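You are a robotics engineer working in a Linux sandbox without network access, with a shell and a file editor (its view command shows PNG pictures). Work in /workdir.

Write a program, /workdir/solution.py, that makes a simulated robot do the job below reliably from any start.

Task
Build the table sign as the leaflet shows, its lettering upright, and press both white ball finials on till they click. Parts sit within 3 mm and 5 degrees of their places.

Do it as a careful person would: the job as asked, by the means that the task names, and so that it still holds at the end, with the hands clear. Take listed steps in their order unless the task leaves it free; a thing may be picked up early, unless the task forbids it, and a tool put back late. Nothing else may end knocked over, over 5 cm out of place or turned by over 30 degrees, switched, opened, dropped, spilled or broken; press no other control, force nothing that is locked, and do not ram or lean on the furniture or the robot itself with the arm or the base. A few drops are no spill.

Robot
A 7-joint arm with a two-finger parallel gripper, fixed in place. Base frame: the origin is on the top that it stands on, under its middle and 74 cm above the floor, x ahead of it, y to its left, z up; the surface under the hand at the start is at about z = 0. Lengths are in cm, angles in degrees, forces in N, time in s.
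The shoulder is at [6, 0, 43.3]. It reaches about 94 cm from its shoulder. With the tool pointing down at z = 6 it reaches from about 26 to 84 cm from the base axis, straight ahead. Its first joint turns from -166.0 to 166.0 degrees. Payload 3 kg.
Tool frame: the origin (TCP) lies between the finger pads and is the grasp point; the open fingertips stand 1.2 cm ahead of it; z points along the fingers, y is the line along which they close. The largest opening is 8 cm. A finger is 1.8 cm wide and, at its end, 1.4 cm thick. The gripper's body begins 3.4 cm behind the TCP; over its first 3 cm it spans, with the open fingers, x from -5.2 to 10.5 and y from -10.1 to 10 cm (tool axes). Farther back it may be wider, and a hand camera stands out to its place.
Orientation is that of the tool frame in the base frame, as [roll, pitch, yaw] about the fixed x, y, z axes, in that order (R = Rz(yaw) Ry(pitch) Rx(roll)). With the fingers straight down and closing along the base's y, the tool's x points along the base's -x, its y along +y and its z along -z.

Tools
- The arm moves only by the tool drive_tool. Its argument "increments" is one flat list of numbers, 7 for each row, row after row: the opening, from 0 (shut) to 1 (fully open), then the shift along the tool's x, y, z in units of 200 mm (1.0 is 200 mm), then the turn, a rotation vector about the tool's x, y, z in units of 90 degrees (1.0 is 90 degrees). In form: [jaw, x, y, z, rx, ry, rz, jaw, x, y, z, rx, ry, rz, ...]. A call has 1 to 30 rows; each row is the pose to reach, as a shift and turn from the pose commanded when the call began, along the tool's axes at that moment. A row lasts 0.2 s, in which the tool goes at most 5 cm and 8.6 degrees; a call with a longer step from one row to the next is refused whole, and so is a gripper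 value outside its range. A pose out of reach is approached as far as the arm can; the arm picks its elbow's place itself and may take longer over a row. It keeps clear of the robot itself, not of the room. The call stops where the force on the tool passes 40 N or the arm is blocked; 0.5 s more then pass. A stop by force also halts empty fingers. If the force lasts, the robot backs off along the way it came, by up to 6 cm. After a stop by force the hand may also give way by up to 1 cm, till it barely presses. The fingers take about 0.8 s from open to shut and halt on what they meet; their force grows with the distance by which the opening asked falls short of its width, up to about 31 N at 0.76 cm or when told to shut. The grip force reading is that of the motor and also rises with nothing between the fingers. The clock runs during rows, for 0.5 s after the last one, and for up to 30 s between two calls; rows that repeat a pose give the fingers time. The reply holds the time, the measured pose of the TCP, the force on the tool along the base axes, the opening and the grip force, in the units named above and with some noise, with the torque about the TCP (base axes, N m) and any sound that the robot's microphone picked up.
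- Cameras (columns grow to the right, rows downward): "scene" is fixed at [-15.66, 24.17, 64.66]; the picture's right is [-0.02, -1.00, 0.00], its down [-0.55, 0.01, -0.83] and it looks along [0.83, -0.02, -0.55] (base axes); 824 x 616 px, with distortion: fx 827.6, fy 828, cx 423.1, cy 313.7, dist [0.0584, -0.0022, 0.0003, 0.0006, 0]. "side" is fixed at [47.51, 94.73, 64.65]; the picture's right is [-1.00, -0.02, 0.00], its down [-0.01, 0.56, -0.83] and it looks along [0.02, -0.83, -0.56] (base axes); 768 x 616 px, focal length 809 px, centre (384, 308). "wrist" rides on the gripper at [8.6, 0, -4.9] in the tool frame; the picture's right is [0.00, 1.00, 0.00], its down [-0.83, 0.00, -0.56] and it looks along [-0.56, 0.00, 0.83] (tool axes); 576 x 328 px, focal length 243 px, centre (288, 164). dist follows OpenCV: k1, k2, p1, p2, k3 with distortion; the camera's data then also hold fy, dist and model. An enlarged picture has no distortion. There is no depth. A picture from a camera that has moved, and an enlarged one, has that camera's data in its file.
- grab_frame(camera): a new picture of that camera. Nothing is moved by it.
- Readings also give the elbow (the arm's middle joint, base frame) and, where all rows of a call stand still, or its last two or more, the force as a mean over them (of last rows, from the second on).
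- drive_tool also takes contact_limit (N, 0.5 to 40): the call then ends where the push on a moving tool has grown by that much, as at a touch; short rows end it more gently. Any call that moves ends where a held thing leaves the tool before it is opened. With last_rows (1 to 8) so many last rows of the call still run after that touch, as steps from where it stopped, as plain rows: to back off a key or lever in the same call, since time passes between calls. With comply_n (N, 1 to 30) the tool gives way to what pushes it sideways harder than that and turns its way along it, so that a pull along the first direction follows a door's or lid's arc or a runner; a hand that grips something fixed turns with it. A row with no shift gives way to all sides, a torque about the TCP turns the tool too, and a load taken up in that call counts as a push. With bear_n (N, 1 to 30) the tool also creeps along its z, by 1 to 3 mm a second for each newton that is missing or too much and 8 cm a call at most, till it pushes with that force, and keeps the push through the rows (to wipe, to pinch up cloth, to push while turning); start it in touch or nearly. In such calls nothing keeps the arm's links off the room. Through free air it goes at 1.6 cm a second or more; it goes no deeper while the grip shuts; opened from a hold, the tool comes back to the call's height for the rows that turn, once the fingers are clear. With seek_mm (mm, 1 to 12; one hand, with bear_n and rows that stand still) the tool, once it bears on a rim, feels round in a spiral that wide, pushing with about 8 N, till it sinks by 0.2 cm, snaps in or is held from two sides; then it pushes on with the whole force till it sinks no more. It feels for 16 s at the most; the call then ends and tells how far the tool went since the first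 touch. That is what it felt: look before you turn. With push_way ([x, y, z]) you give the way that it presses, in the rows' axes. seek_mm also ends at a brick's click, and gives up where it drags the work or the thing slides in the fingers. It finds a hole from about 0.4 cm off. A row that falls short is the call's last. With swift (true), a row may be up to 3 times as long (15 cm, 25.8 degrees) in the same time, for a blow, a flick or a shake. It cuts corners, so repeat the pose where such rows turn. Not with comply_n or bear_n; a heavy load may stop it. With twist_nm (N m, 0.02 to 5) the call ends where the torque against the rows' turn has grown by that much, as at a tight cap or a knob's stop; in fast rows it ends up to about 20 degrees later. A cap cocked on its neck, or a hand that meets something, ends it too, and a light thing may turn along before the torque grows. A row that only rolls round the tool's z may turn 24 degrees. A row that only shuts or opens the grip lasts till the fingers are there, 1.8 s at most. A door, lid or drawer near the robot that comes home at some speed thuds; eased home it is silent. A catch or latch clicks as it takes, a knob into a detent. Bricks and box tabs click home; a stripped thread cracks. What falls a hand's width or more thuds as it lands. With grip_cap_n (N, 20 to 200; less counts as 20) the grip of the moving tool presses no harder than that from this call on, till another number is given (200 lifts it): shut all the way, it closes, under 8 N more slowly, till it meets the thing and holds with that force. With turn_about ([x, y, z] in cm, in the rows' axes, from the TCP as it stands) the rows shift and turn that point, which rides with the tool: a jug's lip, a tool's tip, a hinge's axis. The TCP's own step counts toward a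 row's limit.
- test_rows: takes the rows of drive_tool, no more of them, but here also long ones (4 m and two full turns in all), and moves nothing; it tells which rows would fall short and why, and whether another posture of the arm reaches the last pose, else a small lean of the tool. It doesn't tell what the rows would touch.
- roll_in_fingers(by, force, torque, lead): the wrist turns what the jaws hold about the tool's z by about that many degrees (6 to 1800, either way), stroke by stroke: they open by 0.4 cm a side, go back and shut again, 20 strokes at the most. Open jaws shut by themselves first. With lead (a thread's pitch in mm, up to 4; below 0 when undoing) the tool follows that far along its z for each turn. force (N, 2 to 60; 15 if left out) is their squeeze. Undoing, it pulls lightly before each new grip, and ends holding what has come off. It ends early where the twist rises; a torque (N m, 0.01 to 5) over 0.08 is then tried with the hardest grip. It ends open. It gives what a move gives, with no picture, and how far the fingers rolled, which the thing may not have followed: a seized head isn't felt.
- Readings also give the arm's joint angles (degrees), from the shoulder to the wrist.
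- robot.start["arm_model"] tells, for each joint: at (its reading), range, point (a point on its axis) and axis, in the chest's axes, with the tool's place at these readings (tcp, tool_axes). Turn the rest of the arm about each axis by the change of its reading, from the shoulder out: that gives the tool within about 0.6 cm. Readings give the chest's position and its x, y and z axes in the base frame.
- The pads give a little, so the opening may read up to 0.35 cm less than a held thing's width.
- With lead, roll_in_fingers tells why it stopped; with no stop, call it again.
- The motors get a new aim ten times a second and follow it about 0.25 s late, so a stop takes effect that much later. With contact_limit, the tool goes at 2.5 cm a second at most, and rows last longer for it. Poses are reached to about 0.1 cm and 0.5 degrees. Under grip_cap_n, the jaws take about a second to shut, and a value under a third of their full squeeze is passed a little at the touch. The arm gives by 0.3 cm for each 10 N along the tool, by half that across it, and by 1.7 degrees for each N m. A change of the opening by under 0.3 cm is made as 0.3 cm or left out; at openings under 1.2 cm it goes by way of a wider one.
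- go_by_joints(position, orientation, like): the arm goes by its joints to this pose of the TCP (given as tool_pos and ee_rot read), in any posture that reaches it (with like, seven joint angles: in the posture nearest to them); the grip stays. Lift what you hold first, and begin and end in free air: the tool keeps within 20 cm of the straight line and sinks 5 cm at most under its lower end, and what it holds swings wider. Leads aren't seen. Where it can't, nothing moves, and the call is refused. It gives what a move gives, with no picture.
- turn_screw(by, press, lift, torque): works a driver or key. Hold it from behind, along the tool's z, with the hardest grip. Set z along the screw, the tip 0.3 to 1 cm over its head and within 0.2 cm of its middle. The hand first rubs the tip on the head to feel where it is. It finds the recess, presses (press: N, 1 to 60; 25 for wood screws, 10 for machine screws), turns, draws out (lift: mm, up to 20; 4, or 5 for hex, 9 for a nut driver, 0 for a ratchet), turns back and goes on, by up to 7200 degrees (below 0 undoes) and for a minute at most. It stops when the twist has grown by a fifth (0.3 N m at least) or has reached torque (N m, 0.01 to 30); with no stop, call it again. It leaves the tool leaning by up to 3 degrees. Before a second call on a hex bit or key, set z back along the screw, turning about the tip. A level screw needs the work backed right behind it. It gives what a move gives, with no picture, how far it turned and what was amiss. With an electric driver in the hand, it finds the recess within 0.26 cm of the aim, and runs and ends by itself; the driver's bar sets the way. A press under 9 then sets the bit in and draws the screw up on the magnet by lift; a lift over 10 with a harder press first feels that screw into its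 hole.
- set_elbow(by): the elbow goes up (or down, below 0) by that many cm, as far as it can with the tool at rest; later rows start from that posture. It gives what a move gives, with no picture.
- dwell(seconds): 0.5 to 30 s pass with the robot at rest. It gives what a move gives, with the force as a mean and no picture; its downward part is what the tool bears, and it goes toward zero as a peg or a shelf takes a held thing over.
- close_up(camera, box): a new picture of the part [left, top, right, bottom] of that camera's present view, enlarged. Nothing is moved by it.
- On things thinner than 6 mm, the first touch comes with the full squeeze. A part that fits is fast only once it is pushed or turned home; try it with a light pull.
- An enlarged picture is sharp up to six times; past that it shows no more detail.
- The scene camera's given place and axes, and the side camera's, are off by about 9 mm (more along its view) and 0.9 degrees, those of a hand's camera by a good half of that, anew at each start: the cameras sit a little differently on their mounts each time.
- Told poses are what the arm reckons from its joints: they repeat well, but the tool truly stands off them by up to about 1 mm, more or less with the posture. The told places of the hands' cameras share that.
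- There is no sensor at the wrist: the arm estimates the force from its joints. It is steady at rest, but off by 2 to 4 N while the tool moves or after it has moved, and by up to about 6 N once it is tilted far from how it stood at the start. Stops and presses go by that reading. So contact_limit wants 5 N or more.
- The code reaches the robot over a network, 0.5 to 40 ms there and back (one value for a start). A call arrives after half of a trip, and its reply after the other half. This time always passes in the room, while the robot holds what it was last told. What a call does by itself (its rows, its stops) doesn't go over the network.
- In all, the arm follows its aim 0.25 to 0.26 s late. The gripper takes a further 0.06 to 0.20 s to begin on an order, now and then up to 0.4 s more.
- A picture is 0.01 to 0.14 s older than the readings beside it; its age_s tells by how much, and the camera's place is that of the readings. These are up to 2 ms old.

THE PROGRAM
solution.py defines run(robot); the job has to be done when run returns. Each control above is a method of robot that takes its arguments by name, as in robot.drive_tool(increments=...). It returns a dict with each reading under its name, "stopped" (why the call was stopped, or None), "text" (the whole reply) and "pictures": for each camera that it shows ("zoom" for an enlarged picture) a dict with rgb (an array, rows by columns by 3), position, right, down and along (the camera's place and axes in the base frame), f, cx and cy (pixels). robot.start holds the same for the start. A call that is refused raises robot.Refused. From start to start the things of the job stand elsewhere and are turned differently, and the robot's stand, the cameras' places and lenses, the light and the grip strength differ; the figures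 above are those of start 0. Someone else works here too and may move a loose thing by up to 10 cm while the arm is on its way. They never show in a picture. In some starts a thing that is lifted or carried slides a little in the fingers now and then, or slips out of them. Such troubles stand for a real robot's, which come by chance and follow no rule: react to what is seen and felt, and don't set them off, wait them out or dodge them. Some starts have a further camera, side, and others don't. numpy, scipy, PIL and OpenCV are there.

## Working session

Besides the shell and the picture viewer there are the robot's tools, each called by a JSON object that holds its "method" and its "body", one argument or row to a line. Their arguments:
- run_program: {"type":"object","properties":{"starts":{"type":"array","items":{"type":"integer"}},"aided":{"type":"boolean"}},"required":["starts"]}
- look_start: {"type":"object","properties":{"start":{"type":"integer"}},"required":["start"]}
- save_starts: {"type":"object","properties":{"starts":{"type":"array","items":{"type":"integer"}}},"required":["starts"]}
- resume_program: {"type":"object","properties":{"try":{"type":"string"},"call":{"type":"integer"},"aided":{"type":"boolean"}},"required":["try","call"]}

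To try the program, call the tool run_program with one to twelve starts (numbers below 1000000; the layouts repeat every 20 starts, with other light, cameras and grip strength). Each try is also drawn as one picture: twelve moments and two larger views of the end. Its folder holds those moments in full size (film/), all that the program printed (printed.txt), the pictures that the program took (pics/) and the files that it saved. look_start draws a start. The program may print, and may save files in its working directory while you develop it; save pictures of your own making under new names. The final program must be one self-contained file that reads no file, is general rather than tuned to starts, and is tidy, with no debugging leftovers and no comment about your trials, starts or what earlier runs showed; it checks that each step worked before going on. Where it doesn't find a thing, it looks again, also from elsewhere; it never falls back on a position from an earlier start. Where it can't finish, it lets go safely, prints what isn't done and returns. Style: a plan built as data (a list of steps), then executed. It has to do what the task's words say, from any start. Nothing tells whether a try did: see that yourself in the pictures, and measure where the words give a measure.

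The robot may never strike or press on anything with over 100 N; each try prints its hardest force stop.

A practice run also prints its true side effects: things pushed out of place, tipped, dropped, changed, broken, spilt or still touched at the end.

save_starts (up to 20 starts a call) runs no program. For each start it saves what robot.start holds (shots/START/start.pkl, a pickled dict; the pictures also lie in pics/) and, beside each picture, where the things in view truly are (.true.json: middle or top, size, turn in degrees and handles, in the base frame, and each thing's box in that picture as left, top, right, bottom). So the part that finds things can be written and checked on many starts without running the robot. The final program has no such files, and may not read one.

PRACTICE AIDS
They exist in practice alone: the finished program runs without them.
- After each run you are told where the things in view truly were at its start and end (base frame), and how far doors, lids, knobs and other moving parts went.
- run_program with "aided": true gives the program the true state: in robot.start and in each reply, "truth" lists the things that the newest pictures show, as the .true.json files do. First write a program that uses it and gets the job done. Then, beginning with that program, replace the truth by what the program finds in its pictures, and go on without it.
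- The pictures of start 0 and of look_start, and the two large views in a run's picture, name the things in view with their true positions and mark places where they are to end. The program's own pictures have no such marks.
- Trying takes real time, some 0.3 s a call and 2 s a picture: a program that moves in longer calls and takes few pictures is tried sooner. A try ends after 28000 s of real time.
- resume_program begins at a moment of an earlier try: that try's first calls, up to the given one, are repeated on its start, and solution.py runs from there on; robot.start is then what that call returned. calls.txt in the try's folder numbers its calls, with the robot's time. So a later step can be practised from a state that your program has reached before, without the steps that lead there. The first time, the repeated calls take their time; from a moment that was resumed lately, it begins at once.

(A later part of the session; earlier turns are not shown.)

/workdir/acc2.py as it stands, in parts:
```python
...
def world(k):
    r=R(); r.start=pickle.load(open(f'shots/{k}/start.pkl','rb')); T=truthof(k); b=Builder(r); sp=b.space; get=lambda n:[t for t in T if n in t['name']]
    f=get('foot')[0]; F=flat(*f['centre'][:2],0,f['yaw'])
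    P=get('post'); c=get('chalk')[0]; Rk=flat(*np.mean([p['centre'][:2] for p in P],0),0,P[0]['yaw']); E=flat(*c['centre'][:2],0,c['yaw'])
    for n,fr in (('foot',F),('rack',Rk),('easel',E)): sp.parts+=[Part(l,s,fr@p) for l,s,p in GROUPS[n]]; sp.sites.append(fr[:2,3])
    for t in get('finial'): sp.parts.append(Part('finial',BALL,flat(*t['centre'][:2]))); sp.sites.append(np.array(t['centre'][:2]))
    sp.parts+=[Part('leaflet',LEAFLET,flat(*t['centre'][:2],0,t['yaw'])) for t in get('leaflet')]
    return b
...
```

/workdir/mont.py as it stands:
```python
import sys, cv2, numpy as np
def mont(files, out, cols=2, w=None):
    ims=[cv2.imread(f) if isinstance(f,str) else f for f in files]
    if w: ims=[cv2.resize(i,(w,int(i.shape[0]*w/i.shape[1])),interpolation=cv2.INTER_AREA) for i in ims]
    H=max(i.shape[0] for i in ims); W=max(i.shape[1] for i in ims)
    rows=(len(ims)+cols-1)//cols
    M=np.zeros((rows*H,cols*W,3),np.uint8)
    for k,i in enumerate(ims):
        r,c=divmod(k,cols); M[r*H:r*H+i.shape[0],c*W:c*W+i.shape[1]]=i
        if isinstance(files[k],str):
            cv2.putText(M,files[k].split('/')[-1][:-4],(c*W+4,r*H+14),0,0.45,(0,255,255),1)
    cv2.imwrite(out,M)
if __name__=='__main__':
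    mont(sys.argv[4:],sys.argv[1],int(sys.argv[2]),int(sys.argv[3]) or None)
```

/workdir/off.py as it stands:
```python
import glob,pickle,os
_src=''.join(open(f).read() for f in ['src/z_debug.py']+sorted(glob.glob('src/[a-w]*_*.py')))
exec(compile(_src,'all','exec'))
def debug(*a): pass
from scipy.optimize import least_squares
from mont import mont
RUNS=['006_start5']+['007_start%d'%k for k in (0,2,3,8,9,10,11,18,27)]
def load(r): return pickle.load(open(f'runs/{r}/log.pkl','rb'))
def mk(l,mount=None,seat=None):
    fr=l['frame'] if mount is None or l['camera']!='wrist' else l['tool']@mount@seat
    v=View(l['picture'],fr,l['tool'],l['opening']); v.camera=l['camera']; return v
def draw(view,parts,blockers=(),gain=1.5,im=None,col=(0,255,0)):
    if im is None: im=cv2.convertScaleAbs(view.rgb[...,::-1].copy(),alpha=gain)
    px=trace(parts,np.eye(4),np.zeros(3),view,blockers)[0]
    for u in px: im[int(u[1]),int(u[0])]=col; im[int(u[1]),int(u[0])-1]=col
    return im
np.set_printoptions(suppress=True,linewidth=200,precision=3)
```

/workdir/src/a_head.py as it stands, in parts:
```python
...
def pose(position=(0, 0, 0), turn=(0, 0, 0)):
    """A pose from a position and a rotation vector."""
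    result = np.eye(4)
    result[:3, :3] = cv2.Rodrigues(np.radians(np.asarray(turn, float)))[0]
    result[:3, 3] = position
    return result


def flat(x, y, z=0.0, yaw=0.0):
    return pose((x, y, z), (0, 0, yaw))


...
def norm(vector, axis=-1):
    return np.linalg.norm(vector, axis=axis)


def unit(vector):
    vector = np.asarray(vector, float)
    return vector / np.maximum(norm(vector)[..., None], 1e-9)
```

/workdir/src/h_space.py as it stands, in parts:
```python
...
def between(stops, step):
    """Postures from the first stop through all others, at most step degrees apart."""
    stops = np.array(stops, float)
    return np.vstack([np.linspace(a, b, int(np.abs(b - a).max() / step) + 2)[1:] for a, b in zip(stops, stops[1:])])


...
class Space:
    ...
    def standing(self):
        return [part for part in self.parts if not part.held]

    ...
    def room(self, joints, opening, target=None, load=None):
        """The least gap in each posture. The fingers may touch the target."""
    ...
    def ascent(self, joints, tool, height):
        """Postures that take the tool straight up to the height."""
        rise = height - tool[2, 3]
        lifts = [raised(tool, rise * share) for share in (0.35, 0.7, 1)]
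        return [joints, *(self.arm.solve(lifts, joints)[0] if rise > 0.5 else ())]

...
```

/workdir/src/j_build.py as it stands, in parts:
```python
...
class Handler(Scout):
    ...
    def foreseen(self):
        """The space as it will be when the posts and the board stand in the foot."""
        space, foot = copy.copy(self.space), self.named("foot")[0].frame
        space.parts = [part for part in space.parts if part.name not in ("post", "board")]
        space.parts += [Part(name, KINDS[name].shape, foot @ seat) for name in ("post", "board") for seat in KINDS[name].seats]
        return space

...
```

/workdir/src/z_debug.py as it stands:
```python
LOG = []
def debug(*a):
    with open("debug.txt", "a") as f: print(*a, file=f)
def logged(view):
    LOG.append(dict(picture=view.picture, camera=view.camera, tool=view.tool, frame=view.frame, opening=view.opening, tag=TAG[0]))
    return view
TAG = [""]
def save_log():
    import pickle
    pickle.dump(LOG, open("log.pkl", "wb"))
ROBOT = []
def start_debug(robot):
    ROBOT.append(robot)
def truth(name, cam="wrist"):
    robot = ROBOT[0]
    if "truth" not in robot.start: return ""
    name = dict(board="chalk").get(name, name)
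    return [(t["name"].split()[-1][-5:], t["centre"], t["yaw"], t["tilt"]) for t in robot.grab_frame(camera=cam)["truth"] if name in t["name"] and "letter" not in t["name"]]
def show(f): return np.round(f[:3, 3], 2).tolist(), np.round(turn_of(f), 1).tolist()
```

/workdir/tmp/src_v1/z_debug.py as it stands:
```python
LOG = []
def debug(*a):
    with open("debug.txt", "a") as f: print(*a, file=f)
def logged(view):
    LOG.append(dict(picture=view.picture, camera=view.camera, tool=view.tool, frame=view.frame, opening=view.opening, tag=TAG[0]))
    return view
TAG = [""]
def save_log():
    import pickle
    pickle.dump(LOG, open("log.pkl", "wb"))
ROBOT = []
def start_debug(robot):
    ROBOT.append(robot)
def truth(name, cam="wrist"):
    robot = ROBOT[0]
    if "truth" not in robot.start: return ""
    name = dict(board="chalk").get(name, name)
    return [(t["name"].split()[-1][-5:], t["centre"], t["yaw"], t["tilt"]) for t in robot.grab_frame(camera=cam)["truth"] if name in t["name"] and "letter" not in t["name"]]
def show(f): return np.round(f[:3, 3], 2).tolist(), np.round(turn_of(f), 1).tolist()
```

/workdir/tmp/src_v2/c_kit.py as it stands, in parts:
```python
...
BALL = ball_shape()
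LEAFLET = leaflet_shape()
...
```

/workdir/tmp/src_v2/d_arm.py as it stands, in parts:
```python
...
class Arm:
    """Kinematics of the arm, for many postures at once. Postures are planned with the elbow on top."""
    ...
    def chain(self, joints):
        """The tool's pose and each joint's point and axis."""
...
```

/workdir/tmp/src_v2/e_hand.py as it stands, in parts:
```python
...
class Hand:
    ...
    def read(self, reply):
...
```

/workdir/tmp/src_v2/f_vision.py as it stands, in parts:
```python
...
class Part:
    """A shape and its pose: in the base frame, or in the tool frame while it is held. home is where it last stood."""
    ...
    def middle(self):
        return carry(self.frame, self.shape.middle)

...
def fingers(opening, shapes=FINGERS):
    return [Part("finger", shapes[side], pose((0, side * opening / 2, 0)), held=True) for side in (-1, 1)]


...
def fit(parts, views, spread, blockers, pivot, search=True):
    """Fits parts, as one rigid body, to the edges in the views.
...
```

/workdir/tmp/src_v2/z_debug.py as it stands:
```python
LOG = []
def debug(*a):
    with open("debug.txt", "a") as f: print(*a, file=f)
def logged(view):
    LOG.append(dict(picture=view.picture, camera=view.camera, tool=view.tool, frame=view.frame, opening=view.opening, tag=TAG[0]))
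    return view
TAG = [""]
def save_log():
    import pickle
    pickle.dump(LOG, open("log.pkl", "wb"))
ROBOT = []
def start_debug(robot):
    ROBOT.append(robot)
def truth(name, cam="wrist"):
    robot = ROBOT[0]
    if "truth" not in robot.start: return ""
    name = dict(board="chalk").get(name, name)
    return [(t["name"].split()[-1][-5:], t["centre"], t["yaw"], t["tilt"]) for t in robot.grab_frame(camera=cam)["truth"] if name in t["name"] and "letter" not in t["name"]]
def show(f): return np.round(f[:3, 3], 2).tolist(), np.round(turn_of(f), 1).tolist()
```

```bash
cd /workdir; grep -B14 -m1 "no room to mount" runs/018_start113/debug.txt | cut -c1-200; grep "best grip board" runs/018_start113/debug.txt; echo; grep -B16 -A8 -m1 "not seen in the fingers" runs/018_start114/debug.txt | cut -c1-200
```

```text
   t 197.4 p [27.25, 36.96, 17.42] F [0.2, -1.0, -0.1] w 2.46 q [46, 15, 22, 148, 90, 2, 67] 
   t 198.4 p [27.26, 36.96, 17.43] F [0.4, -1.0, 0.1] w 2.46 q [47, 15, 22, 148, 90, 2, 67] 
   t 199.1 p [27.28, 36.95, 17.51] F [-0.1, -0.8, -0.6] w 2.46 q [47, 15, 22, 148, 89, 2, 68] 
   t 200.1 p [27.28, 36.95, 17.51] F [-0.1, -0.6, -0.6] w 2.46 q [47, 15, 22, 148, 89, 2, 68] 
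fit ['board']  q 0.59 [0.27 0.11 0.  ] [-0.  -0.   0.4] -> ([27.55, 37.06, 7.2], [0.0, 0.0, 90.6]) n352 L43
   t 202.6 p [27.52, 37.04, 15.49] F [-0.4, -1.0, 1.0] w 2.46 q [49, 19, 18, 144, 99, 2, 56] 
   t 204.9 p [27.58, 37.08, 11.54] F [-0.2, -1.1, 1.5] w 2.46 q [55, 27, 11, 138, 116, 4, 38] 
   t 205.9 p [27.57, 37.08, 11.53] F [-0.1, -1.0, 1.3] w 2.46 q [55, 27, 11, 138, 116, 4, 38] 
   t 206.7 p [27.57, 37.08, 11.53] F [-0.1, -1.1, 1.5] w 2.46 q [55, 27, 11, 138, 116, 4, 38] 
   t 208.4 p [27.55, 37.05, 11.53] F [-1.4, -0.9, 2.9] w 0.3 q [56, 27, 10, 138, 118, 5, 36] 
   t 209.9 p [27.53, 36.99, 16.54] F [0.0, -1.0, -1.6] w 0.3 q [48, 17, 20, 145, 97, 2, 59] 
   t 210.9 p [27.52, 36.99, 16.51] F [0.1, -1.0, -1.5] w 0.3 q [48, 17, 20, 145, 97, 2, 59] 
fit ['board'] held q 0.92 [ 0.19 -0.04 -0.69] [-0.4 -0.9 -0.1] -> ([27.49, 36.92, 12.89], [-1.3, 0.3, 90.7]) n357 L47
TRUTH [('board', [27.5, 36.9, 12.2], -89.0, 0)]
TROUBLE the hand has no room to mount the board [('foot', [20.3, 46.2, 1.6], 81.0, 0), ('post', [21.3, 52.8, 8.7], 81.0, 0), ('post', [19.3, 39.6, 8.7], -99.0, 0), ('board', [27.5, 36.9, 12.2], -89.0,
best grip board 16.8 ([0.0, -0.0, 4.3], [177.3, 0.0, 31.3])
best grip board 18.1 ([0.0, 0.0, 4.3], [177.3, 0.0, 31.3])

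   t 346.9 p [10.47, 80.21, 1.91] F [-0.6, 1.2, -0.8] w 2.23 q [88, 86, -6, 41, 33, 43, 96] 
   t 348.8 p [10.44, 80.18, 7.02] F [0.6, 1.0, -1.2] w 2.23 q [88, 76, -6, 54, 34, 42, 95] 
   t 349.8 p [10.45, 80.19, 7.0] F [0.4, 1.0, -1.3] w 2.23 q [88, 76, -6, 54, 34, 42, 95] 
fit ['finial'] held q 0.51 [-0.12  0.05  0.19] [-0.  -0.1 -0. ] -> ([10.48, 80.2, 4.88], [-0.0, -0.1, -0.0]) n44 L67
fit ['finial'] held q 0.60 [-1.38  0.01  0.83] [-0.  -0.4 -0. ] -> ([11.31, 79.73, 3.83], [-0.2, -0.3, -0.0]) n52 L68
fit ['finial'] held q 0.71 [-0.07  0.02  0.03] [-0.  -0.1 -0. ] -> ([11.37, 79.72, 3.78], [-0.2, -0.4, -0.0]) n53 L69
TRUTH [('inial', [10.4, 80.2, 6.2], -124.0, 1), ('inial', [6.5, 41.9, 16.1], -55.0, 0)]
route level 20 lack -0.3 gap 1.0 [[69.0, 13.0, 0.0, 133.0, 26.0, 47.0, 30.0]]
   t 356.5 p [18.99, 46.35, 23.09] F [-0.4, 0.4, -2.6] w 2.21 q [76, 13, -6, 133, 28, 47, 29] 
   t 357.5 p [18.99, 46.36, 23.09] F [-0.4, 0.4, -2.5] w 2.21 q [76, 13, -6, 133, 28, 47, 29] 
   t 358.3 p [18.97, 46.33, 23.16] F [-0.4, -0.4, -1.7] w 2.21 q [76, 13, -6, 133, 28, 48, 29] 
   t 359.3 p [18.99, 46.34, 23.16] F [-0.4, -0.5, -1.8] w 2.21 q [76, 13, -6, 133, 28, 48, 29] 
fit ['finial'] held q 0.61 [0.18 0.05 0.06] [-0.   0.3 -0. ] -> ([19.7, 46.72, 19.94], [0.3, 0.6, 49.8]) n51 L70
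fit ['finial'] held q 0.44 [0.21 0.04 0.04] [-0.   0.3 -0. ] -> ([19.68, 46.7, 19.97], [0.3, 0.6, 49.8]) n51 L71
fit ['finial'] held q 0.57 [0.16 0.04 0.07] [-0.   0.3 -0. ] -> ([19.72, 46.71, 19.92], [0.3, 0.6, 49.8]) n51 L72
TRUTH [('inial', [18.8, 46.4, 22.3], -93.0, 2), ('inial', [6.5, 41.9, 16.1], -55.0, 0)]
TROUBLE the finial is not seen in the fingers [('foot', [13.2, 44.3, 1.6], -160.0, 0), ('post', [19.5, 46.6, 8.7], 20.0, 0), ('post', [7.0, 42.1, 8.7], -160.0, 0), ('board', [13.3, 44.3, 9.2], 20.0, 0
   t 362.6 p [19.07, 46.31, 26.16] F [0.9, 0.3, 0.0] w 2.21 q [76, 10, -7, 133, 26, 51, 31] 
   t 363.6 p [19.09, 46.33, 26.15] F [0.7, 0.3, -0.2] w 2.21 q [76, 10, -7, 133, 26, 51, 31] 
route level 20 lack -0.9 gap 3.4 [[85.0, 73.0, 0.0, 56.0, 25.0, 41.0, 99.0]]
   t 367.6 p [9.43, 80.61, 9.16] F [0.0, 1.7, 0.2] w 0.0 q [88, 73, -5, 55, 32, 42, 96] ['stopped in row 17: the held thing left the tool; the commanded pose is now the measured one']
   t 368.6 p [9.44, 80.59, 9.17] F [0.1, 1.7, 0.1] w 0.0 q [88, 73, -5, 56, 32, 42, 96] 
TROUBLE the finial is not in the fingers [('foot', [13.2, 44.3, 1.6], -160.0, 0), ('post', [19.5, 46.6, 8.7], 20.0, 0), ('post', [7.0, 42.1, 8.7], -160.0, 0), ('board', [13.3, 44.3, 9.2], 20.0, 0), ('
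   t 369.7 p [9.4, 80.59, 12.1] F [-0.2, 1.3, -0.5] w 0.0 q [89, 68, -6, 59, 32, 43, 96] 
   t 370.7 p [9.4, 80.62, 12.15] F [-0.2, 1.3, -0.3] w 0.0 q [89, 68, -6, 59, 32, 43, 96] 
```

```bash
cd /workdir; python3 - <<'E'
exec(open('off.py').read())
st=pickle.load(open('shots/0/start.pkl','rb')); m=st['arm_model']
print(np.array(m['range']).T); a=Arm(st); t,p,ax=a.chain(np.zeros((1,7))); print(p[0].round(1)); print(ax[0].round(2)); print(t[0].round(1))
ims=[]
L=load('018_start114'); ims+=[L[i]['picture']['rgb'][...,::-1] for i in (65,66,67,69)]
L=load('018_start111'); ims+=[L[66]['picture']['rgb'][...,::-1]]
L=load('018_start105'); ims+=[L[41]['picture']['rgb'][...,::-1]]
mont([cv2.convertScaleAbs(i.copy(),alpha=1.3) for i in ims],'tmp/a.png',3,480)
E
```

```text
[[-164.  -99. -164.    6. -164.  -33. -209.]
 [ 164.   99.  164.  174.  164.  179.  119.]]
[[  6.    0.   43.3]
 [  6.    0.   43.3]
 [  6.    0.   74.9]
 [ 14.3   0.   74.9]
 [  6.    0.  113.3]
 [  6.    0.  113.3]
 [ -2.8   0.  124. ]]
[[ 0.  0.  1.]
 [ 0.  1.  0.]
 [-0.  0.  1.]
 [-0.  1. -0.]
 [ 0.  0.  1.]
 [-0.  1. -0.]
 [ 0.  0.  1.]]
[[  1.   -0.    0.   -2.8]
 [  0.    1.    0.    0. ]
 [ -0.   -0.    1.  134. ]
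 [  0.    0.    0.    1. ]]
```

View /workdir/tmp/a.png

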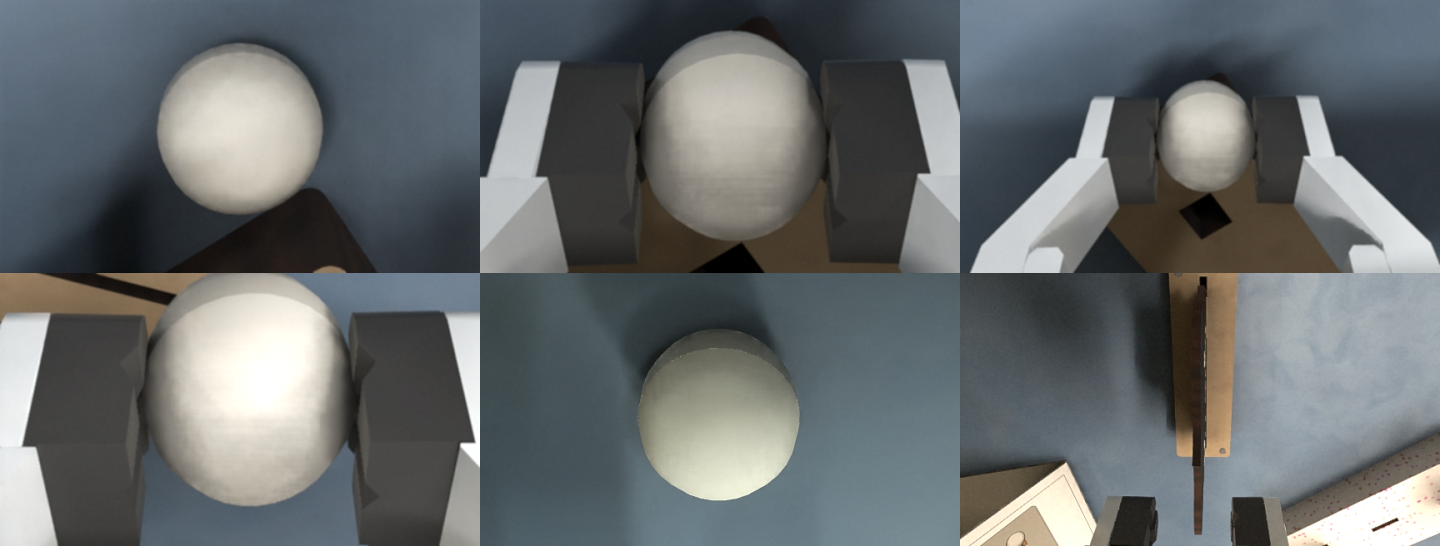

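```bash
cd /workdir; grep -n "fit \['finial'\]" runs/018_start114/debug.txt | tail -22 | head -12| cut -c1-150; grep "best grip finial" runs/018_start114/debug.txt; python3 - <<'E'
exec(open('off.py').read())
L=load('018_start114'); ims=[]
for i,fr in ((65,flat(10.3,80.2,0)),(66,flat(10.4,80.2,5.1)),(69,flat(18.8,46.4,21.2))):
    v=mk(L[i]); p=Part('finial',BALL,fr); bl=fingers(v.opening)
    print('view dir elev',np.degrees(np.arcsin(unit(v.eye-p.middle())[2])), norm(v.eye-p.middle()))
    m=fit([p],[v],(0.2,0.2,0.2,0.1,0.1,0.01),bl,p.middle()); p.frame=m.change@p.frame; print(m.quality,p.frame[:3,3])
    ims.append(draw(v,[p],bl,1.2))
mont(ims,'tmp/a.png',3)
E
```

```text
330:fit ['finial']  q 0.79 [-0.05  0.05  0.  ] [-0. -0. -0.] -> ([9.0, 80.4, 0.04], [-0.0, -0.0, -0.0]) n61 L77
331:fit ['finial']  q 0.87 [-0.05  0.05  0.  ] [-0. -0.  0.] -> ([8.99, 80.4, 0.04], [-0.0, -0.0, 0.0]) n54 L77
332:fit ['finial']  q 0.77 [-0.11  0.01 -0.  ] [-0. -0.  0.] -> ([8.94, 80.36, 0.04], [-0.0, -0.0, 0.0]) n53 L77
333:fit ['finial']  q 0.66 [-0.02 -0.   -0.  ] [0. 0. 0.] -> ([9.81, 80.06, 0.43], [-66.2, 12.3, 146.8]) n55 L77
334:fit ['finial']  q 0.75 [0. 0. 0.] [-0.  0. -0.] -> ([9.82, 80.06, 0.43], [-66.2, 12.3, 146.8]) n59 L77
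335:fit ['finial']  q 0.71 [ 0.01 -0.   -0.  ] [ 0.  0. -0.] -> ([9.83, 80.06, 0.43], [-66.2, 12.3, 146.8]) n60 L77
336:fit ['finial']  q 0.70 [-0.02  0.01 -0.02] [ 0.5  1.2 -0.2] -> ([9.8, 80.06, 0.41], [-64.4, 12.0, 147.3]) n175 L77
337:fit ['finial']  q 0.62 [ 0.    0.01 -0.  ] [0. 0. 0.] -> ([9.71, 79.91, 0.39], [-57.4, 15.3, 132.0]) n53 L77
338:fit ['finial']  q 0.77 [0. 0. 0.] [0. 0. 0.] -> ([9.71, 79.91, 0.39], [-57.4, 15.3, 132.0]) n60 L77
339:fit ['finial']  q 0.73 [-0. -0. -0.] [0. 0. 0.] -> ([9.7, 79.9, 0.39], [-57.4, 15.3, 132.0]) n60 L77
340:fit ['finial']  q 0.72 [-0.01  0.03 -0.03] [1.7 1.2 0.5] -> ([9.7, 79.93, 0.36], [-55.3, 13.7, 132.9]) n174 L77
341:fit ['finial']  q 0.78 [ 0.01 -0.   -0.  ] [0. 0. 0.] -> ([9.11, 80.31, 0.05], [-1.8, -3.0, -0.1]) n61 L77
best grip finial 1.4 ([0.0, -0.0, 1.59], [122.0, -122.0, 10.7])
best grip finial 16.6 ([0.0, 0.0, 1.97], [-43.0, -155.6, -14.2])
best grip finial 16.6 ([0.0, 0.0, 1.69], [-145.6, 84.0, 25.7])
view dir elev 68.47845365173231 16.01684963482521
0.9110925142090738 [10.421 80.182  0.001]
view dir elev 55.923522788841325 10.732355280188626
0.9452818536297352 [10.44  80.28   5.144]
view dir elev 57.36341572643473 10.727990400205671
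0.9315268474305547 [18.797 46.403 21.222]
```

View /workdir/tmp/a.png

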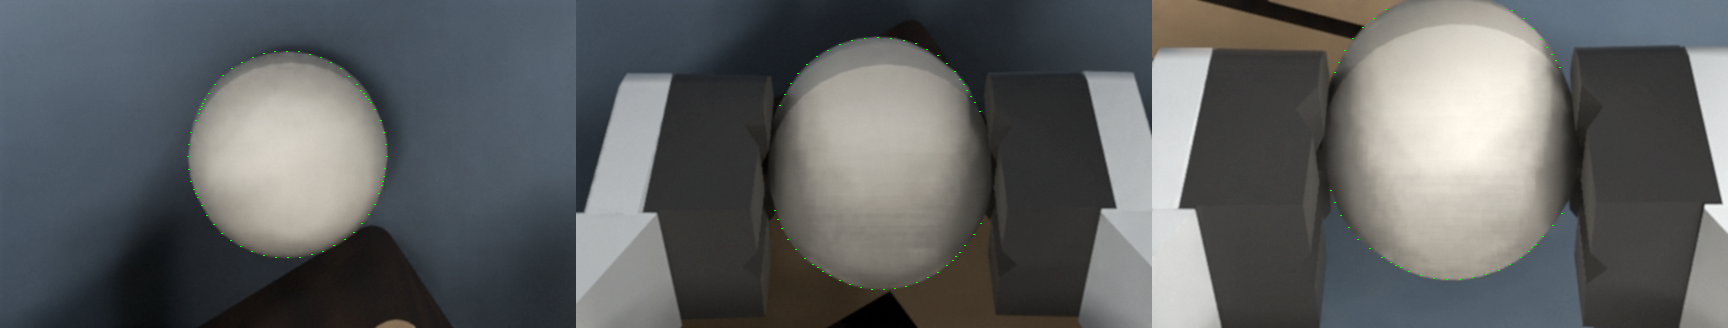

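```bash
cd /workdir; cat > st1.py <<'E'
import sys,glob,re,ast,numpy as np
from scipy.spatial.transform import Rotation as R
name=sys.argv[1]; off=dict(board=0,post=7.3,finial=1.1)[name]
for pat in sys.argv[2:]:
  for d in sorted(glob.glob(f'runs/{pat}_start*')):
    ls=open(d+'/debug.txt').read().split('\n'); out=[]
    for i,l in enumerate(ls[:-1]):
        m=re.match(r"fit \['%s'\] held q ([\d.]+) .*-> \((\[.*?\]), (\[.*?\])\)"%name,l)
        if m and ls[i+1].startswith('TRUTH [('):
            p=np.array(eval(m[2])); r=R.from_rotvec(eval(m[3]),degrees=True); c=p+r.apply((0,0,off)); T=ast.literal_eval(ls[i+1][6:]); t=min(T,key=lambda t:np.linalg.norm(c-t[1]))
            e=r.inv().apply(c-t[1]); out.append('%s(%+.1f %+.1f)'%(m[1][1:],e[0],e[2]))
    print(d[5:].replace('start',''),*out,'| lowers',sum(l.startswith('lower to') and 'free False' in l for l in ls))
E
python3 st1.py board 018 015 017
```

```text
018_101 .84(-0.0 +0.0) .86(-0.0 -0.1) .89(-0.0 +0.0) | lowers 8
018_102 .83(-0.1 +0.0) .88(+0.0 +0.1) .85(-0.1 -0.0) | lowers 6
018_104 .91(-0.1 +0.1) | lowers 4
018_105 .89(-0.1 -0.0) .96(-0.1 +0.1) .95(-0.1 +0.1) | lowers 8
018_107 .87(+0.0 +0.1) .86(+0.1 +0.1) .89(+0.1 +0.1) | lowers 8
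018_108 .85(-0.5 -0.4) .85(-0.4 -0.4) .85(-0.3 -0.2) | lowers 6
018_111 .92(-0.0 -0.1) .92(-0.0 -0.0) .89(+0.0 -0.0) | lowers 8
018_113 .92(+0.0 +0.7) .88(+0.0 +0.1) .86(-0.0 +0.6) .87(+0.0 +0.6) | lowers 8
018_114 .94(+0.0 -0.0) .94(-0.1 -0.0) .91(-0.1 -0.0) | lowers 8
018_115 .87(-0.1 -0.0) .94(-0.1 -0.1) .91(-0.2 -0.1) | lowers 8
018_116 .93(-0.0 -0.1) .97(-0.1 +0.0) .95(-0.1 +0.0) | lowers 8
018_119 .86(+0.0 -0.0) .85(-0.0 -0.1) .94(+0.0 -0.1) | lowers 9
015_0 .86(-0.0 +0.0) .90(-0.0 -0.0) .92(+0.0 -0.1) | lowers 8
015_10 .90(-0.0 -0.1) .87(+0.0 +0.1) .90(-0.0 +0.0) | lowers 9
015_14 | lowers 0
015_15 .88(-0.0 +0.1) .91(-0.0 +0.1) .93(-0.1 +0.1) | lowers 6
015_19 | lowers 0
015_6 .89(+0.0 +0.1) .90(+0.0 +0.0) .86(-0.1 +0.1) | lowers 6
017_1 | lowers 0
017_12 | lowers 0
017_19 .83(-0.2 -0.1) .88(-0.1 -0.0) .89(-0.1 -0.0) | lowers 10
017_3 .94(-0.1 +0.0) .92(-0.1 -0.0) .86(-0.1 +0.0) | lowers 7
017_7 | lowers 0
017_9 | lowers 0
```

```bash
cd /workdir; python3 - <<'E'
import re,ast
for r in ('018_start108','018_start115'):
  on=False
  for l in open(f'runs/{r}/debug.txt'):
    if l.startswith(('=====','TROUBLE')) and '[(' in l:
        T=ast.literal_eval(l[l.index('[('):]); print(r[-3:],l[:36],[(t[1],t[3]) for t in T if t[0] in('post','board')])
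E
awk '/EXAMINED board/{f=1} /===== put the first/{f=0} f' runs/018_start108/debug.txt | grep -v "^route" | cut -c1-150 | tail -32
```

```text
108 ===== find the finials [('foot', [35 [([51.5, 29.8, 8.0], 0), ([56.0, 25.3, 8.0], 0), ([35.0, -3.9, 7.2], 0)]
108 ===== keep the finials within reach  [([51.5, 29.8, 8.0], 0), ([56.0, 25.3, 8.0], 0), ([35.0, -3.9, 7.2], 0)]
108 ===== stand the first post in the fo [([51.5, 29.8, 8.0], 0), ([56.0, 25.3, 8.0], 0), ([35.0, -3.9, 7.2], 0)]
108 ===== stand the second post in the f [([51.5, 29.8, 8.0], 0), ([36.6, 24.1, 8.7], 0), ([35.0, -3.9, 7.2], 0)]
108 ===== slide the board down the groov [([34.6, 10.9, 8.7], 0), ([36.6, 24.1, 8.7], 0), ([35.0, -3.9, 7.2], 0)]
TRUTH [('board', [35.7, 18.0, 21.9], -99.0, 6)]
fit ['foot', 'post', 'post']  q 0.89 [ 0.01 -0.    0.  ] [0. 0. 0.] -> ([35.72, 17.62, 0.0], [-0.0, 0.0, 81.8]) n288 L75
TRUTH [('foot', [35.6, 17.5, 1.6], 82.0, 0)]
   t 314.8 p [35.71, 17.66, 28.46] F [0.1, -1.0, 1.9] w 0.24 q [41, -17, -8, 160, -14, 44, -38] 
   t 315.8 p [35.7, 17.66, 28.46] F [0.1, -1.0, 1.8] w 0.24 q [41, -17, -8, 160, -14, 44, -38] 
   t 316.9 p [35.77, 17.65, 28.08] F [-0.3, 0.0, 2.3] w 0.24 q [41, -16, -8, 160, -14, 43, -38] 
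lower to 11.6 free True left [ 0.03  0.03 11.64] [ 0.3 -0.3 -0. ]
   t 318.0 p [35.73, 17.59, 27.62] F [0.8, 0.9, 2.0] w 0.24 q [41, -16, -8, 161, -14, 42, -38] 
lower to 11.25 free True left [-0.02 -0.04 11.18] [ 0.3 -0.2  0.1]
   t 319.5 p [35.77, 17.63, 26.96] F [2.1, -0.3, 1.7] w 0.24 q [41, -14, -8, 161, -14, 41, -38] 
lower to 10.5 free True left [ 0.02 -0.   10.52] [ 0.3 -0.2  0.1]
   t 321.2 p [35.73, 17.64, 25.48] F [0.5, -0.9, 0.8] w 0.24 q [40, -12, -8, 161, -14, 38, -38] 
lower to 9.0 free True left [-0.01  0.02  9.04] [ 0.3 -0.3  0.1]
   t 322.9 p [35.67, 17.65, 23.89] F [0.2, 0.0, 0.8] w 0.24 q [40, -9, -8, 162, -15, 34, -37] 
lower to 7.5 free True left [-0.08  0.02  7.45] [ 0.3 -0.2  0.1]
   t 324.4 p [35.79, 17.63, 22.47] F [0.4, 0.2, 2.6] w 0.24 q [40, -6, -8, 162, -15, 32, -37] 
lower to 6.0 free True left [ 0.04 -0.    6.03] [ 0.3 -0.2  0.1]
   t 326.1 p [35.78, 17.61, 20.99] F [1.2, 1.0, 1.4] w 0.24 q [40, -3, -8, 162, -16, 29, -36] 
lower to 4.5 free True left [ 0.04 -0.01  4.55] [ 0.3 -0.3  0.1]
   t 327.9 p [35.76, 17.58, 19.44] F [-0.2, 0.0, 1.4] w 0.24 q [39, 0, -8, 161, -16, 26, -35] 
lower to 3.0 free True left [ 0.01 -0.05  3.  ] [ 0.3 -0.2  0.1]
   t 329.6 p [35.72, 17.67, 17.87] F [1.3, 0.4, 2.2] w 0.24 q [39, 4, -8, 161, -17, 22, -34] 
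lower to 1.5 free True left [-0.03  0.04  1.43] [ 0.3 -0.2 -0. ]
   t 331.7 p [35.78, 17.66, 16.44] F [3.1, 0.8, 1.1] w 0.24 q [39, 7, -8, 160, -18, 20, -33] ["stopped in row 8: the force on the tool changed by as m
lower to -0.8 free False left [ 0.04  0.04 -0.  ] [ 0.3 -0.3  0.1]
   t 333.2 p [35.79, 17.71, 16.38] F [2.5, 0.8, 0.8] w 0.24 q [39, 7, -8, 160, -18, 20, -33] ["stopped in row 5: the force on the tool changed by as m
lower to -1.5003985947693348 free False left [ 0.04  0.08 -0.06] [ 0.3 -0.2  0.1]
   t 334.7 p [35.75, 17.64, 16.38] F [1.4, 1.8, 0.4] w 2.44 q [39, 7, -8, 160, -18, 20, -33] 
   t 336.0 p [35.7, 17.63, 22.42] F [0.6, 1.5, -1.3] w 2.44 q [39, -6, -7, 162, -15, 32, -37] 
   t 337.0 p [35.71, 17.64, 22.4] F [0.6, 1.5, -1.2] w 2.44 q [39, -6, -7, 162, -15, 32, -37] 
fit ['board']  q 0.95 [0.   0.2  0.01] [-0.   0.  -0.2] -> ([35.72, 17.82, 9.21], [-0.0, 0.0, 81.6]) n201 L76
TRUTH [('board', [35.6, 17.8, 9.2], -99.0, 0)]Traceback (most recent call last):
  File "<stdin>", line 6, in <module>
    return _convert(node_or_string)
    return _convert_signed_num(node)
    return _convert_num(node)
    _raise_malformed_node(node)
    ~~~~~~~~~~~~~~~~~~~~~^^^^^^
    raise ValueError(msg + f': {node!r}')
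ValueError: malformed node or string on line 1: <ast.Subscript object at 0x7fef113a7f90>
```

```bash
cd /workdir; grep -A1 "fit \['board'\] held" runs/018_start108/debug.txt | cut -c1-150 | grep -v "^--"; grep "fit \['board'\]  " runs/018_start108/debug.txt | cut -c1-150; python3 - <<'E'
exec(open('off.py').read())
L=load('018_start108'); I=[i for i,l in enumerate(L) if l['tag']=='board-held']; print(I)
ims=[cv2.convertScaleAbs(L[i]['picture']['rgb'][...,::-1].copy(),alpha=2.0) for i in I[-4:]]
L=load('018_start113'); I=[i for i,l in enumerate(L) if l['tag']=='board-held']; print(I)
ims+=[cv2.convertScaleAbs(L[i]['picture']['rgb'][...,::-1].copy(),alpha=2.0) for i in I[-4:]]
mont([i[:,120:-120] for i in ims],'tmp/a.png',4)
E
```

```text
fit ['board'] held q 0.53 [-0.74 -0.05 -0.02] [ 0.2 -6.1 -0.3] -> ([35.92, -3.49, 12.08], [5.8, -4.4, 45.1]) n244 L57
fit ['board'] held q 0.83 [-0.09 -0.09  3.25] [ 0.6  7.2 -0.2] -> ([34.95, -4.23, 8.98], [0.2, 8.0, 45.5]) n537 L61
fit ['board'] held q 0.85 [-0.2  -0.02 -0.04] [ 0.1 -2.9  0.1] -> ([35.11, -4.1, 8.98], [1.2, 5.3, 45.4]) n260 L65
TRUTH [('board', [35.5, -3.8, 9.3], -135.0, 4)]
fit ['board'] held q 0.85 [-0.03  0.05  0.02] [-0.5 -0.5  0.1] -> ([35.62, 17.5, 26.45], [0.5, -0.2, 81.5]) n266 L69
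TRUTH [('board', [35.7, 17.9, 26.9], -99.0, 6)]
fit ['board'] held q 0.85 [-0.16  0.04 -0.28] [-0.3 -3.3  0. ] -> ([35.7, 17.75, 21.71], [2.3, -2.3, 81.5]) n260 L74
TRUTH [('board', [35.7, 18.0, 21.9], -99.0, 6)]
fit ['board']  q 0.83 [-0.05 -0.06 -0.  ] [0. 0. 0.] -> ([35.07, -3.88, 7.19], [0.0, 0.0, 45.1]) n247 L49
fit ['board']  q 0.84 [0.45 0.07 0.01] [2.7 2.8 0.1] -> ([35.52, -3.81, 7.21], [3.6, 1.6, 45.2]) n1257 L52
fit ['board']  q 0.92 [-0.01  0.01 -0.  ] [-0.  0. -0.] -> ([35.51, -3.79, 7.2], [3.6, 1.6, 45.2]) n412 L52
fit ['board']  q 0.85 [-0.04 -0.04 -0.  ] [ 0. -0. -0.] -> ([35.48, -3.85, 7.21], [3.6, 1.6, 45.2]) n417 L52
fit ['board']  q 0.88 [0.01 0.   0.01] [ 0.  0. -0.] -> ([35.53, -3.81, 7.21], [3.6, 1.6, 45.2]) n427 L52
fit ['board']  q 0.89 [-0.  0.  0.] [ 0.1 -0.  -0.1] -> ([35.52, -3.8, 7.21], [3.7, 1.5, 45.1]) n1256 L52
fit ['board']  q 0.78 [-0.01 -0.09 -0.01] [-0. -0. -0.] -> ([35.51, -3.9, 7.2], [3.7, 1.5, 45.1]) n333 L53
fit ['board']  q 0.95 [0.   0.2  0.01] [-0.   0.  -0.2] -> ([35.72, 17.82, 9.21], [-0.0, 0.0, 81.6]) n201 L76
[53, 54, 55, 56, 57, 58, 59, 60, 61, 62, 63, 64, 65, 66, 67, 68, 70, 71, 72, 73]
[43, 44, 45, 46, 51, 52, 53, 54, 55, 56, 57, 58, 60, 61, 62, 63]
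```

View /workdir/tmp/a.png

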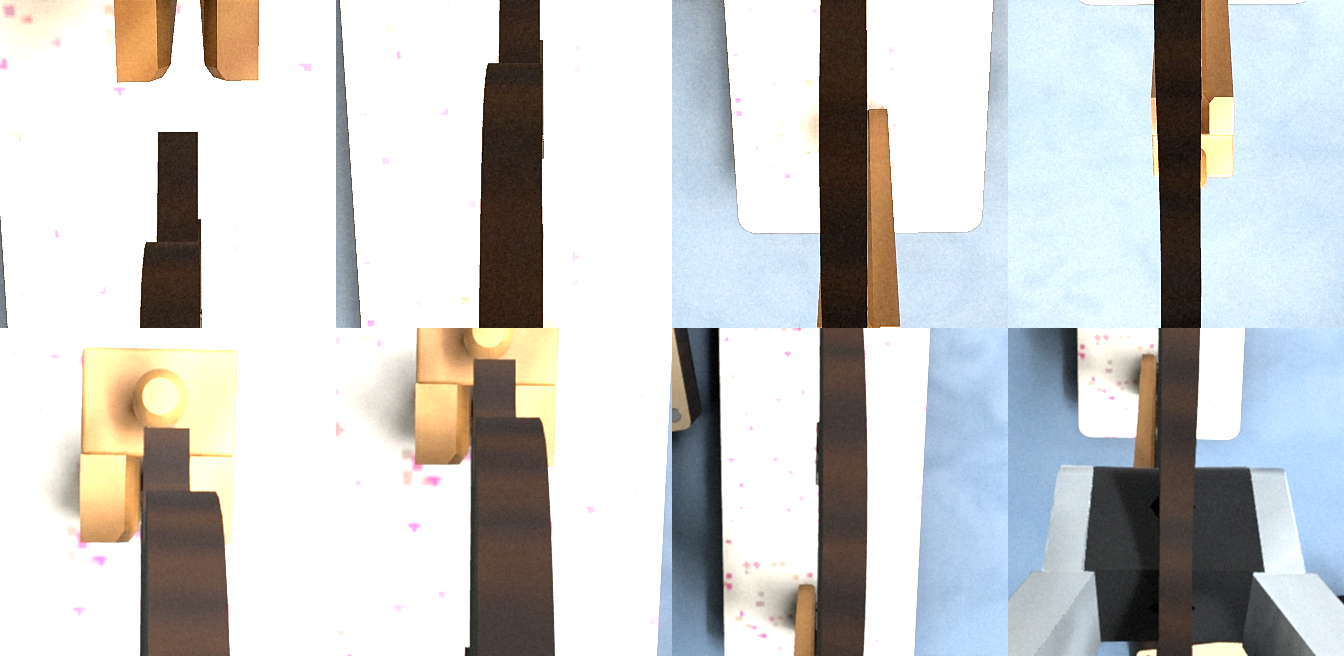

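```bash
cd /workdir; cat > t11.py <<'E'
exec(open('/workdir/acc2.py').read().split("if __name__=='__main__':\n  for k in range(20):\n    b=")[0])
def why(sp,j,opening,load=None):
    gs={}
    for p in [None]+sp.standing():
        s2=copy.copy(sp); s2.parts=[p] if p else []; nm=p.name if p else 'fence'; gs[nm]=min(gs.get(nm,99),s2.room(j[None],opening,load=load)[0])
    return {a:round(float(g),1) for a,g in gs.items() if g<2 and (a=='fence' or g<gs['fence'])}
if __name__=='__main__':
    b=world(2); sp=b.foreseen(); sp.parts=[p for p in sp.parts if p.name!='finial']
    sp.sites+= [np.array((4.2,-27.5))]
    q=np.array([-52,32,-27,155,105,24,-1.]); tool=b.arm.chain(q[None])[0][0]; print(tool.round(2))
    for j in between(sp.ascent(q,tool,22),6): print(j.round(),b.arm.chain(j[None])[0][0][:3,3].round(),why(sp,j,2.2))
    for j in between([sp.ascent(q,tool,22)[-1],[-26,-6,0,163,-2,33,-1]],12): print(j.round(),b.arm.chain(j[None])[0][0][:3,3].round(),why(sp,j,2.2))
E
python3 t11.py; grep -n "t 384.9\|t 378.1" runs/018_start102/debug.txt | head -2 | cut -c1-60; grep -n " 378\.\| 384\.\| 383\." runs/018_start102/calls.txt | cut -c1-80; grep -n " 718\.\| 717\." runs/018_start108/calls.txt | cut -c1-80; head -3 runs/018_start108/calls.txt | cut -c1-100
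```

```text
[[  0.99   0.     0.17   4.28]
 [  0.    -1.     0.   -27.87]
 [  0.17  -0.    -0.99   6.59]
 [  0.     0.     0.     1.  ]]
[-52.  28. -27. 157. 100.  22.   3.] [  4. -28.   8.] {}
[-53.  24. -27. 159.  96.  20.   6.] [  4. -28.   9.] {}
[-53.  20. -27. 161.  91.  19.  10.] [  4. -28.  11.] {}
[-54.  17. -27. 163.  87.  17.  14.] [  4. -28.  12.] {}
[-55.  14. -27. 164.  82.  16.  18.] [  4. -28.  13.] {}
[-55.  12. -27. 165.  76.  16.  22.] [  4. -28.  13.] {}
[-56.  10. -27. 166.  71.  15.  26.] [  4. -28.  14.] {}
[-57.   7. -28. 167.  66.  15.  31.] [  4. -28.  15.] {}
[-58.   5. -28. 169.  60.  14.  35.] [  4. -28.  15.] {}
[-59.   3. -28. 170.  55.  14.  39.] [  4. -28.  16.] {}
[-60.   0. -28. 171.  50.  13.  44.] [  4. -28.  17.] {}
[-63.  -2. -26. 171.  44.  15.  48.] [  5. -29.  17.] {}
[-66.  -4. -25. 171.  38.  17.  52.] [  5. -29.  18.] {}
[-70.  -6. -23. 171.  32.  19.  56.] [  5. -30.  19.] {}
[-73.  -8. -21. 171.  26.  21.  61.] [  5. -30.  20.] {}
[-76. -10. -20. 171.  21.  23.  65.] [  4. -30.  21.] {}
[-79. -12. -18. 171.  15.  24.  69.] [  4. -30.  22.] {}
[-71. -11. -15. 170.  12.  26.  57.] [ 10. -31.  22.] {}
[-62. -10. -12. 168.   9.  27.  46.] [ 16. -30.  22.] {}
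[-53.  -9.  -9. 167.   6.  29.  34.] [ 22. -27.  22.] {}
[-44.  -8.  -6. 166.   4.  30.  22.] [ 27. -24.  22.] {}
[-35.  -7.  -3. 164.   1.  32.  11.] [ 32. -20.  22.] {}
[-26.  -6.   0. 163.  -2.  33.  -1.] [ 35. -14.  22.] {}
311:   t 378.1 p [4.26, -27.49, 6.54] F [0.7, -0.6, -0.9] w 
316:   t 384.9 p [4.3, -27.46, 42.08] F [1.3, -0.3, -2.5] w 
264:264 378.1 s dwell
265:265 378.2 s close_up
266:266 378.5 s grab_frame
267:267 383.9 s drive_tool
268:268 384.9 s dwell
437:437 717.0 s drive_tool
438:438 718.0 s dwell
439:439 718.7 s drive_tool
1 0.1 s grab_frame
2 3.4 s drive_tool
3 4.4 s dwell
```

```bash
cd /workdir; grep "fit \['leaflet" runs/018_start102/debug.txt | cut -c1-130; grep "best grip finial" runs/018_start102/debug.txt; cat > t12.py <<'E'
exec(open('/workdir/t11.py').read().split("if __name__=='__main__':\n    b=")[0])
import re
b=world(2); sp=b.foreseen(); sp.parts=[p for p in sp.parts if p.name not in('finial','leaflet')]
for l in open('runs/018_start102/debug.txt'):
    m=re.match(r"fit \['leaflet'\]  q ([\d.]+).*-> \((\[.*?\]), (\[.*?\])\)",l)
    if m and float(m[1])>0.55: sp.parts.append(Part('leaflet',LEAFLET,pose(eval(m[2]),eval(m[3]))))
q=np.array([-52,32,-27,155,105,24,-1.]); tool=b.arm.chain(q[None])[0][0]
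for j in between(sp.ascent(q,tool,22)+[[-26,-6,0,163,-2,33,-1]],15): print(j.round(),b.arm.chain(j[None])[0][0][:3,3].round(),why(sp,j,2.2))
E
python3 t12.py
```

```text
fit ['leaflet']  q 0.97 [0.07 0.21 0.  ] [ 0. -0.  1.] -> ([54.86, -50.38, 0.0], [0.0, -0.0, -170.0]) n273 L12
fit ['leaflet']  q 0.35 [ 0.12 -0.07 -0.  ] [-0.  -0.   0.6] -> ([61.91, -49.26, -0.0], [0.0, -0.0, -170.4]) n165 L12
fit ['leaflet']  q 0.17 [ 0.17 -1.08 -0.  ] [-0.  -0.  -1.9] -> ([50.06, -26.47, -0.0], [-0.0, 0.0, 157.1]) n269 L12
fit ['leaflet']  q 0.17 [ 0.9  -0.31 -0.  ] [ 0.  -0.   0.9] -> ([54.29, -16.6, -0.0], [0.0, 0.0, -23.1]) n271 L12
best grip finial 5.0 ([-0.0, -0.0, 1.45], [-0.0, 180.0, 0.0])
best grip finial 5.8 ([0.0, 0.0, 1.59], [179.3, 0.0, 15.7])
[-53.  24. -27. 159.  96.  20.   6.] [  4. -28.   9.] {}
[-54.  17. -27. 163.  87.  17.  14.] [  4. -28.  12.] {}
[-56.  11. -27. 165.  74.  16.  24.] [  4. -28.  14.] {'fence': 1.7}
[-58.   6. -28. 168.  62.  14.  34.] [  4. -28.  15.] {'fence': 1.6}
[-60.   0. -28. 171.  50.  13.  44.] [  4. -28.  17.] {'fence': 1.8}
[-66.  -4. -25. 171.  38.  17.  52.] [  5. -29.  18.] {'fence': 1.0}
[-73.  -8. -21. 171.  26.  21.  61.] [  5. -30.  20.] {'fence': 0.4}
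[-79. -12. -18. 171.  15.  24.  69.] [  4. -30.  22.] {'fence': -0.0}
[-69. -11. -14. 169.  11.  26.  55.] [ 11. -30.  22.] {}
[-58. -10. -11. 168.   8.  28.  41.] [ 18. -29.  22.] {}
[-47.  -8.  -7. 166.   5.  30.  27.] [ 25. -25.  22.] {}
[-37.  -7.  -4. 165.   1.  31.  13.] [ 31. -21.  22.] {}
[-26.  -6.   0. 163.  -2.  33.  -1.] [ 35. -14.  22.] {}
```

```bash
cd /workdir; cat > solution.py <<'E'
def run(robot):
    print(robot.start["joint angles"], robot.start["elbow"])
    for k in range(3):
        r = robot.set_elbow(by=40)
        print(r["joint angles"], r["elbow"], r["tool_pos"], r["t"], r["stopped"], [l for l in r["text"].split("\n") if "elbow" in l and not l.startswith("elbow:")])
E
```

```text
(no output)
```

{"method": "resume_program", "body": {
  "try": "018_start102",
  "call": 268,
  "aided": true
}}

```text
start 102: the program ran to its end; ended at 388 s after 3 calls; force stops 0; side effects: sign finial is still touched; picture: runs/019_start102/film.png
truly, at the start (base frame, cm): terrazzo sign foot middle [42.1, -17.1, 1.6], turned -22.0 degrees; grooved post middle [57.5, -20.3, 8.0], turned -90.0 degrees; grooved post middle [57.5, -26.7, 8.0], turned -90.0 degrees; treats chalkboard middle [22.0, -32.5, 7.2], turned 180.0 degrees; white ball finial middle [10.9, -29.5, 1.1], turned 143.0 degrees; white ball finial middle [26.5, -10.5, 1.1], turned 149.0 degrees; leaflet middle [54.9, -50.4, 13.3], turned -170.0 degrees
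truly, at the end (base frame, cm): terrazzo sign foot middle [42.1, -17.1, 1.6], turned -22.0 degrees; grooved post middle [35.9, -14.5, 8.7], turned 158.0 degrees; grooved post middle [48.2, -19.6, 8.7], turned -22.0 degrees; treats chalkboard middle [42.1, -17.1, 9.2], turned 157.0 degrees; white ball finial middle [4.1, -27.5, 41.6], turned -119.0 degrees; white ball finial middle [26.5, -10.5, 1.1], turned 149.0 degrees; pink letter block middle [-1.0, -25.3, 1.5], turned 180.0 degrees; yellow letter block middle [-0.5, -18.5, 1.5], turned -90.0 degrees; red letter block middle [-7.0, -25.7, 1.5], turned 0.0 degrees; purple letter block middle [-6.8, -19.0, 1.5], turned 180.0 degrees
[22.6, 73.6, -135.7, 158.3, 48.0, 97.4, 38.1] [34.59, 5.69, 57.9]
[60.4, 53.2, -162.3, 162.1, 24.2, 74.9, 63.5] [18.3, 16.68, 68.5] [4.23, -27.46, 42.09] 386.6 None []
[60.4, 53.3, -162.3, 162.1, 24.3, 75.0, 63.5] [18.41, 16.69, 68.51] [4.23, -27.46, 42.1] 387.4 None []
[60.4, 53.2, -162.3, 162.1, 24.3, 75.0, 63.5] [18.41, 16.69, 68.51] [4.24, -27.46, 42.09] 388.2 None []
```

{"method": "resume_program", "body": {
  "try": "018_start108",
  "call": 438,
  "aided": true
}}

```text
start 108: the program ran to its end; ended at 721 s after 3 calls; force stops 0; side effects: none; picture: runs/020_start108/film.png
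truly, at the start (base frame, cm): terrazzo sign foot middle [35.6, 17.5, 1.6], turned 82.0 degrees; grooved post middle [51.5, 29.8, 8.0], turned -45.0 degrees; grooved post middle [56.0, 25.3, 8.0], turned -45.0 degrees; treats chalkboard middle [35.0, -3.9, 7.2], turned -135.0 degrees; white ball finial middle [34.1, -11.5, 1.1], turned -89.0 degrees; white ball finial middle [27.2, -1.5, 1.1], turned -21.0 degrees
truly, at the end (base frame, cm): terrazzo sign foot middle [35.6, 17.5, 1.6], turned 82.0 degrees; grooved post middle [34.6, 10.9, 8.7], turned -99.0 degrees; grooved post middle [36.6, 24.3, 8.7], turned 82.0 degrees; treats chalkboard middle [35.6, 17.8, 9.2], turned -99.0 degrees; white ball finial middle [30.4, 26.9, 1.3], turned 60.0 degrees; white ball finial middle [27.2, -1.5, 1.1], turned -21.0 degrees; leaflet middle [65.9, 10.0, 13.3], turned -149.0 degrees
[156.7, -55.9, -122.6, 145.2, -94.9, 54.1, -186.0] [35.11, -4.9, 57.41]
[163.4, -48.5, -127.8, 145.1, -91.0, 46.1, -185.5] [33.8, -1.5, 60.52] [30.28, 27.41, 7.58] 719.0 None []
[163.3, -48.5, -127.8, 145.1, -91.0, 46.1, -185.5] [33.8, -1.49, 60.39] [30.28, 27.41, 7.57] 719.8 None []
[163.3, -48.5, -127.8, 145.1, -91.0, 46.1, -185.5] [33.8, -1.49, 60.39] [30.28, 27.41, 7.57] 720.6 None []
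```

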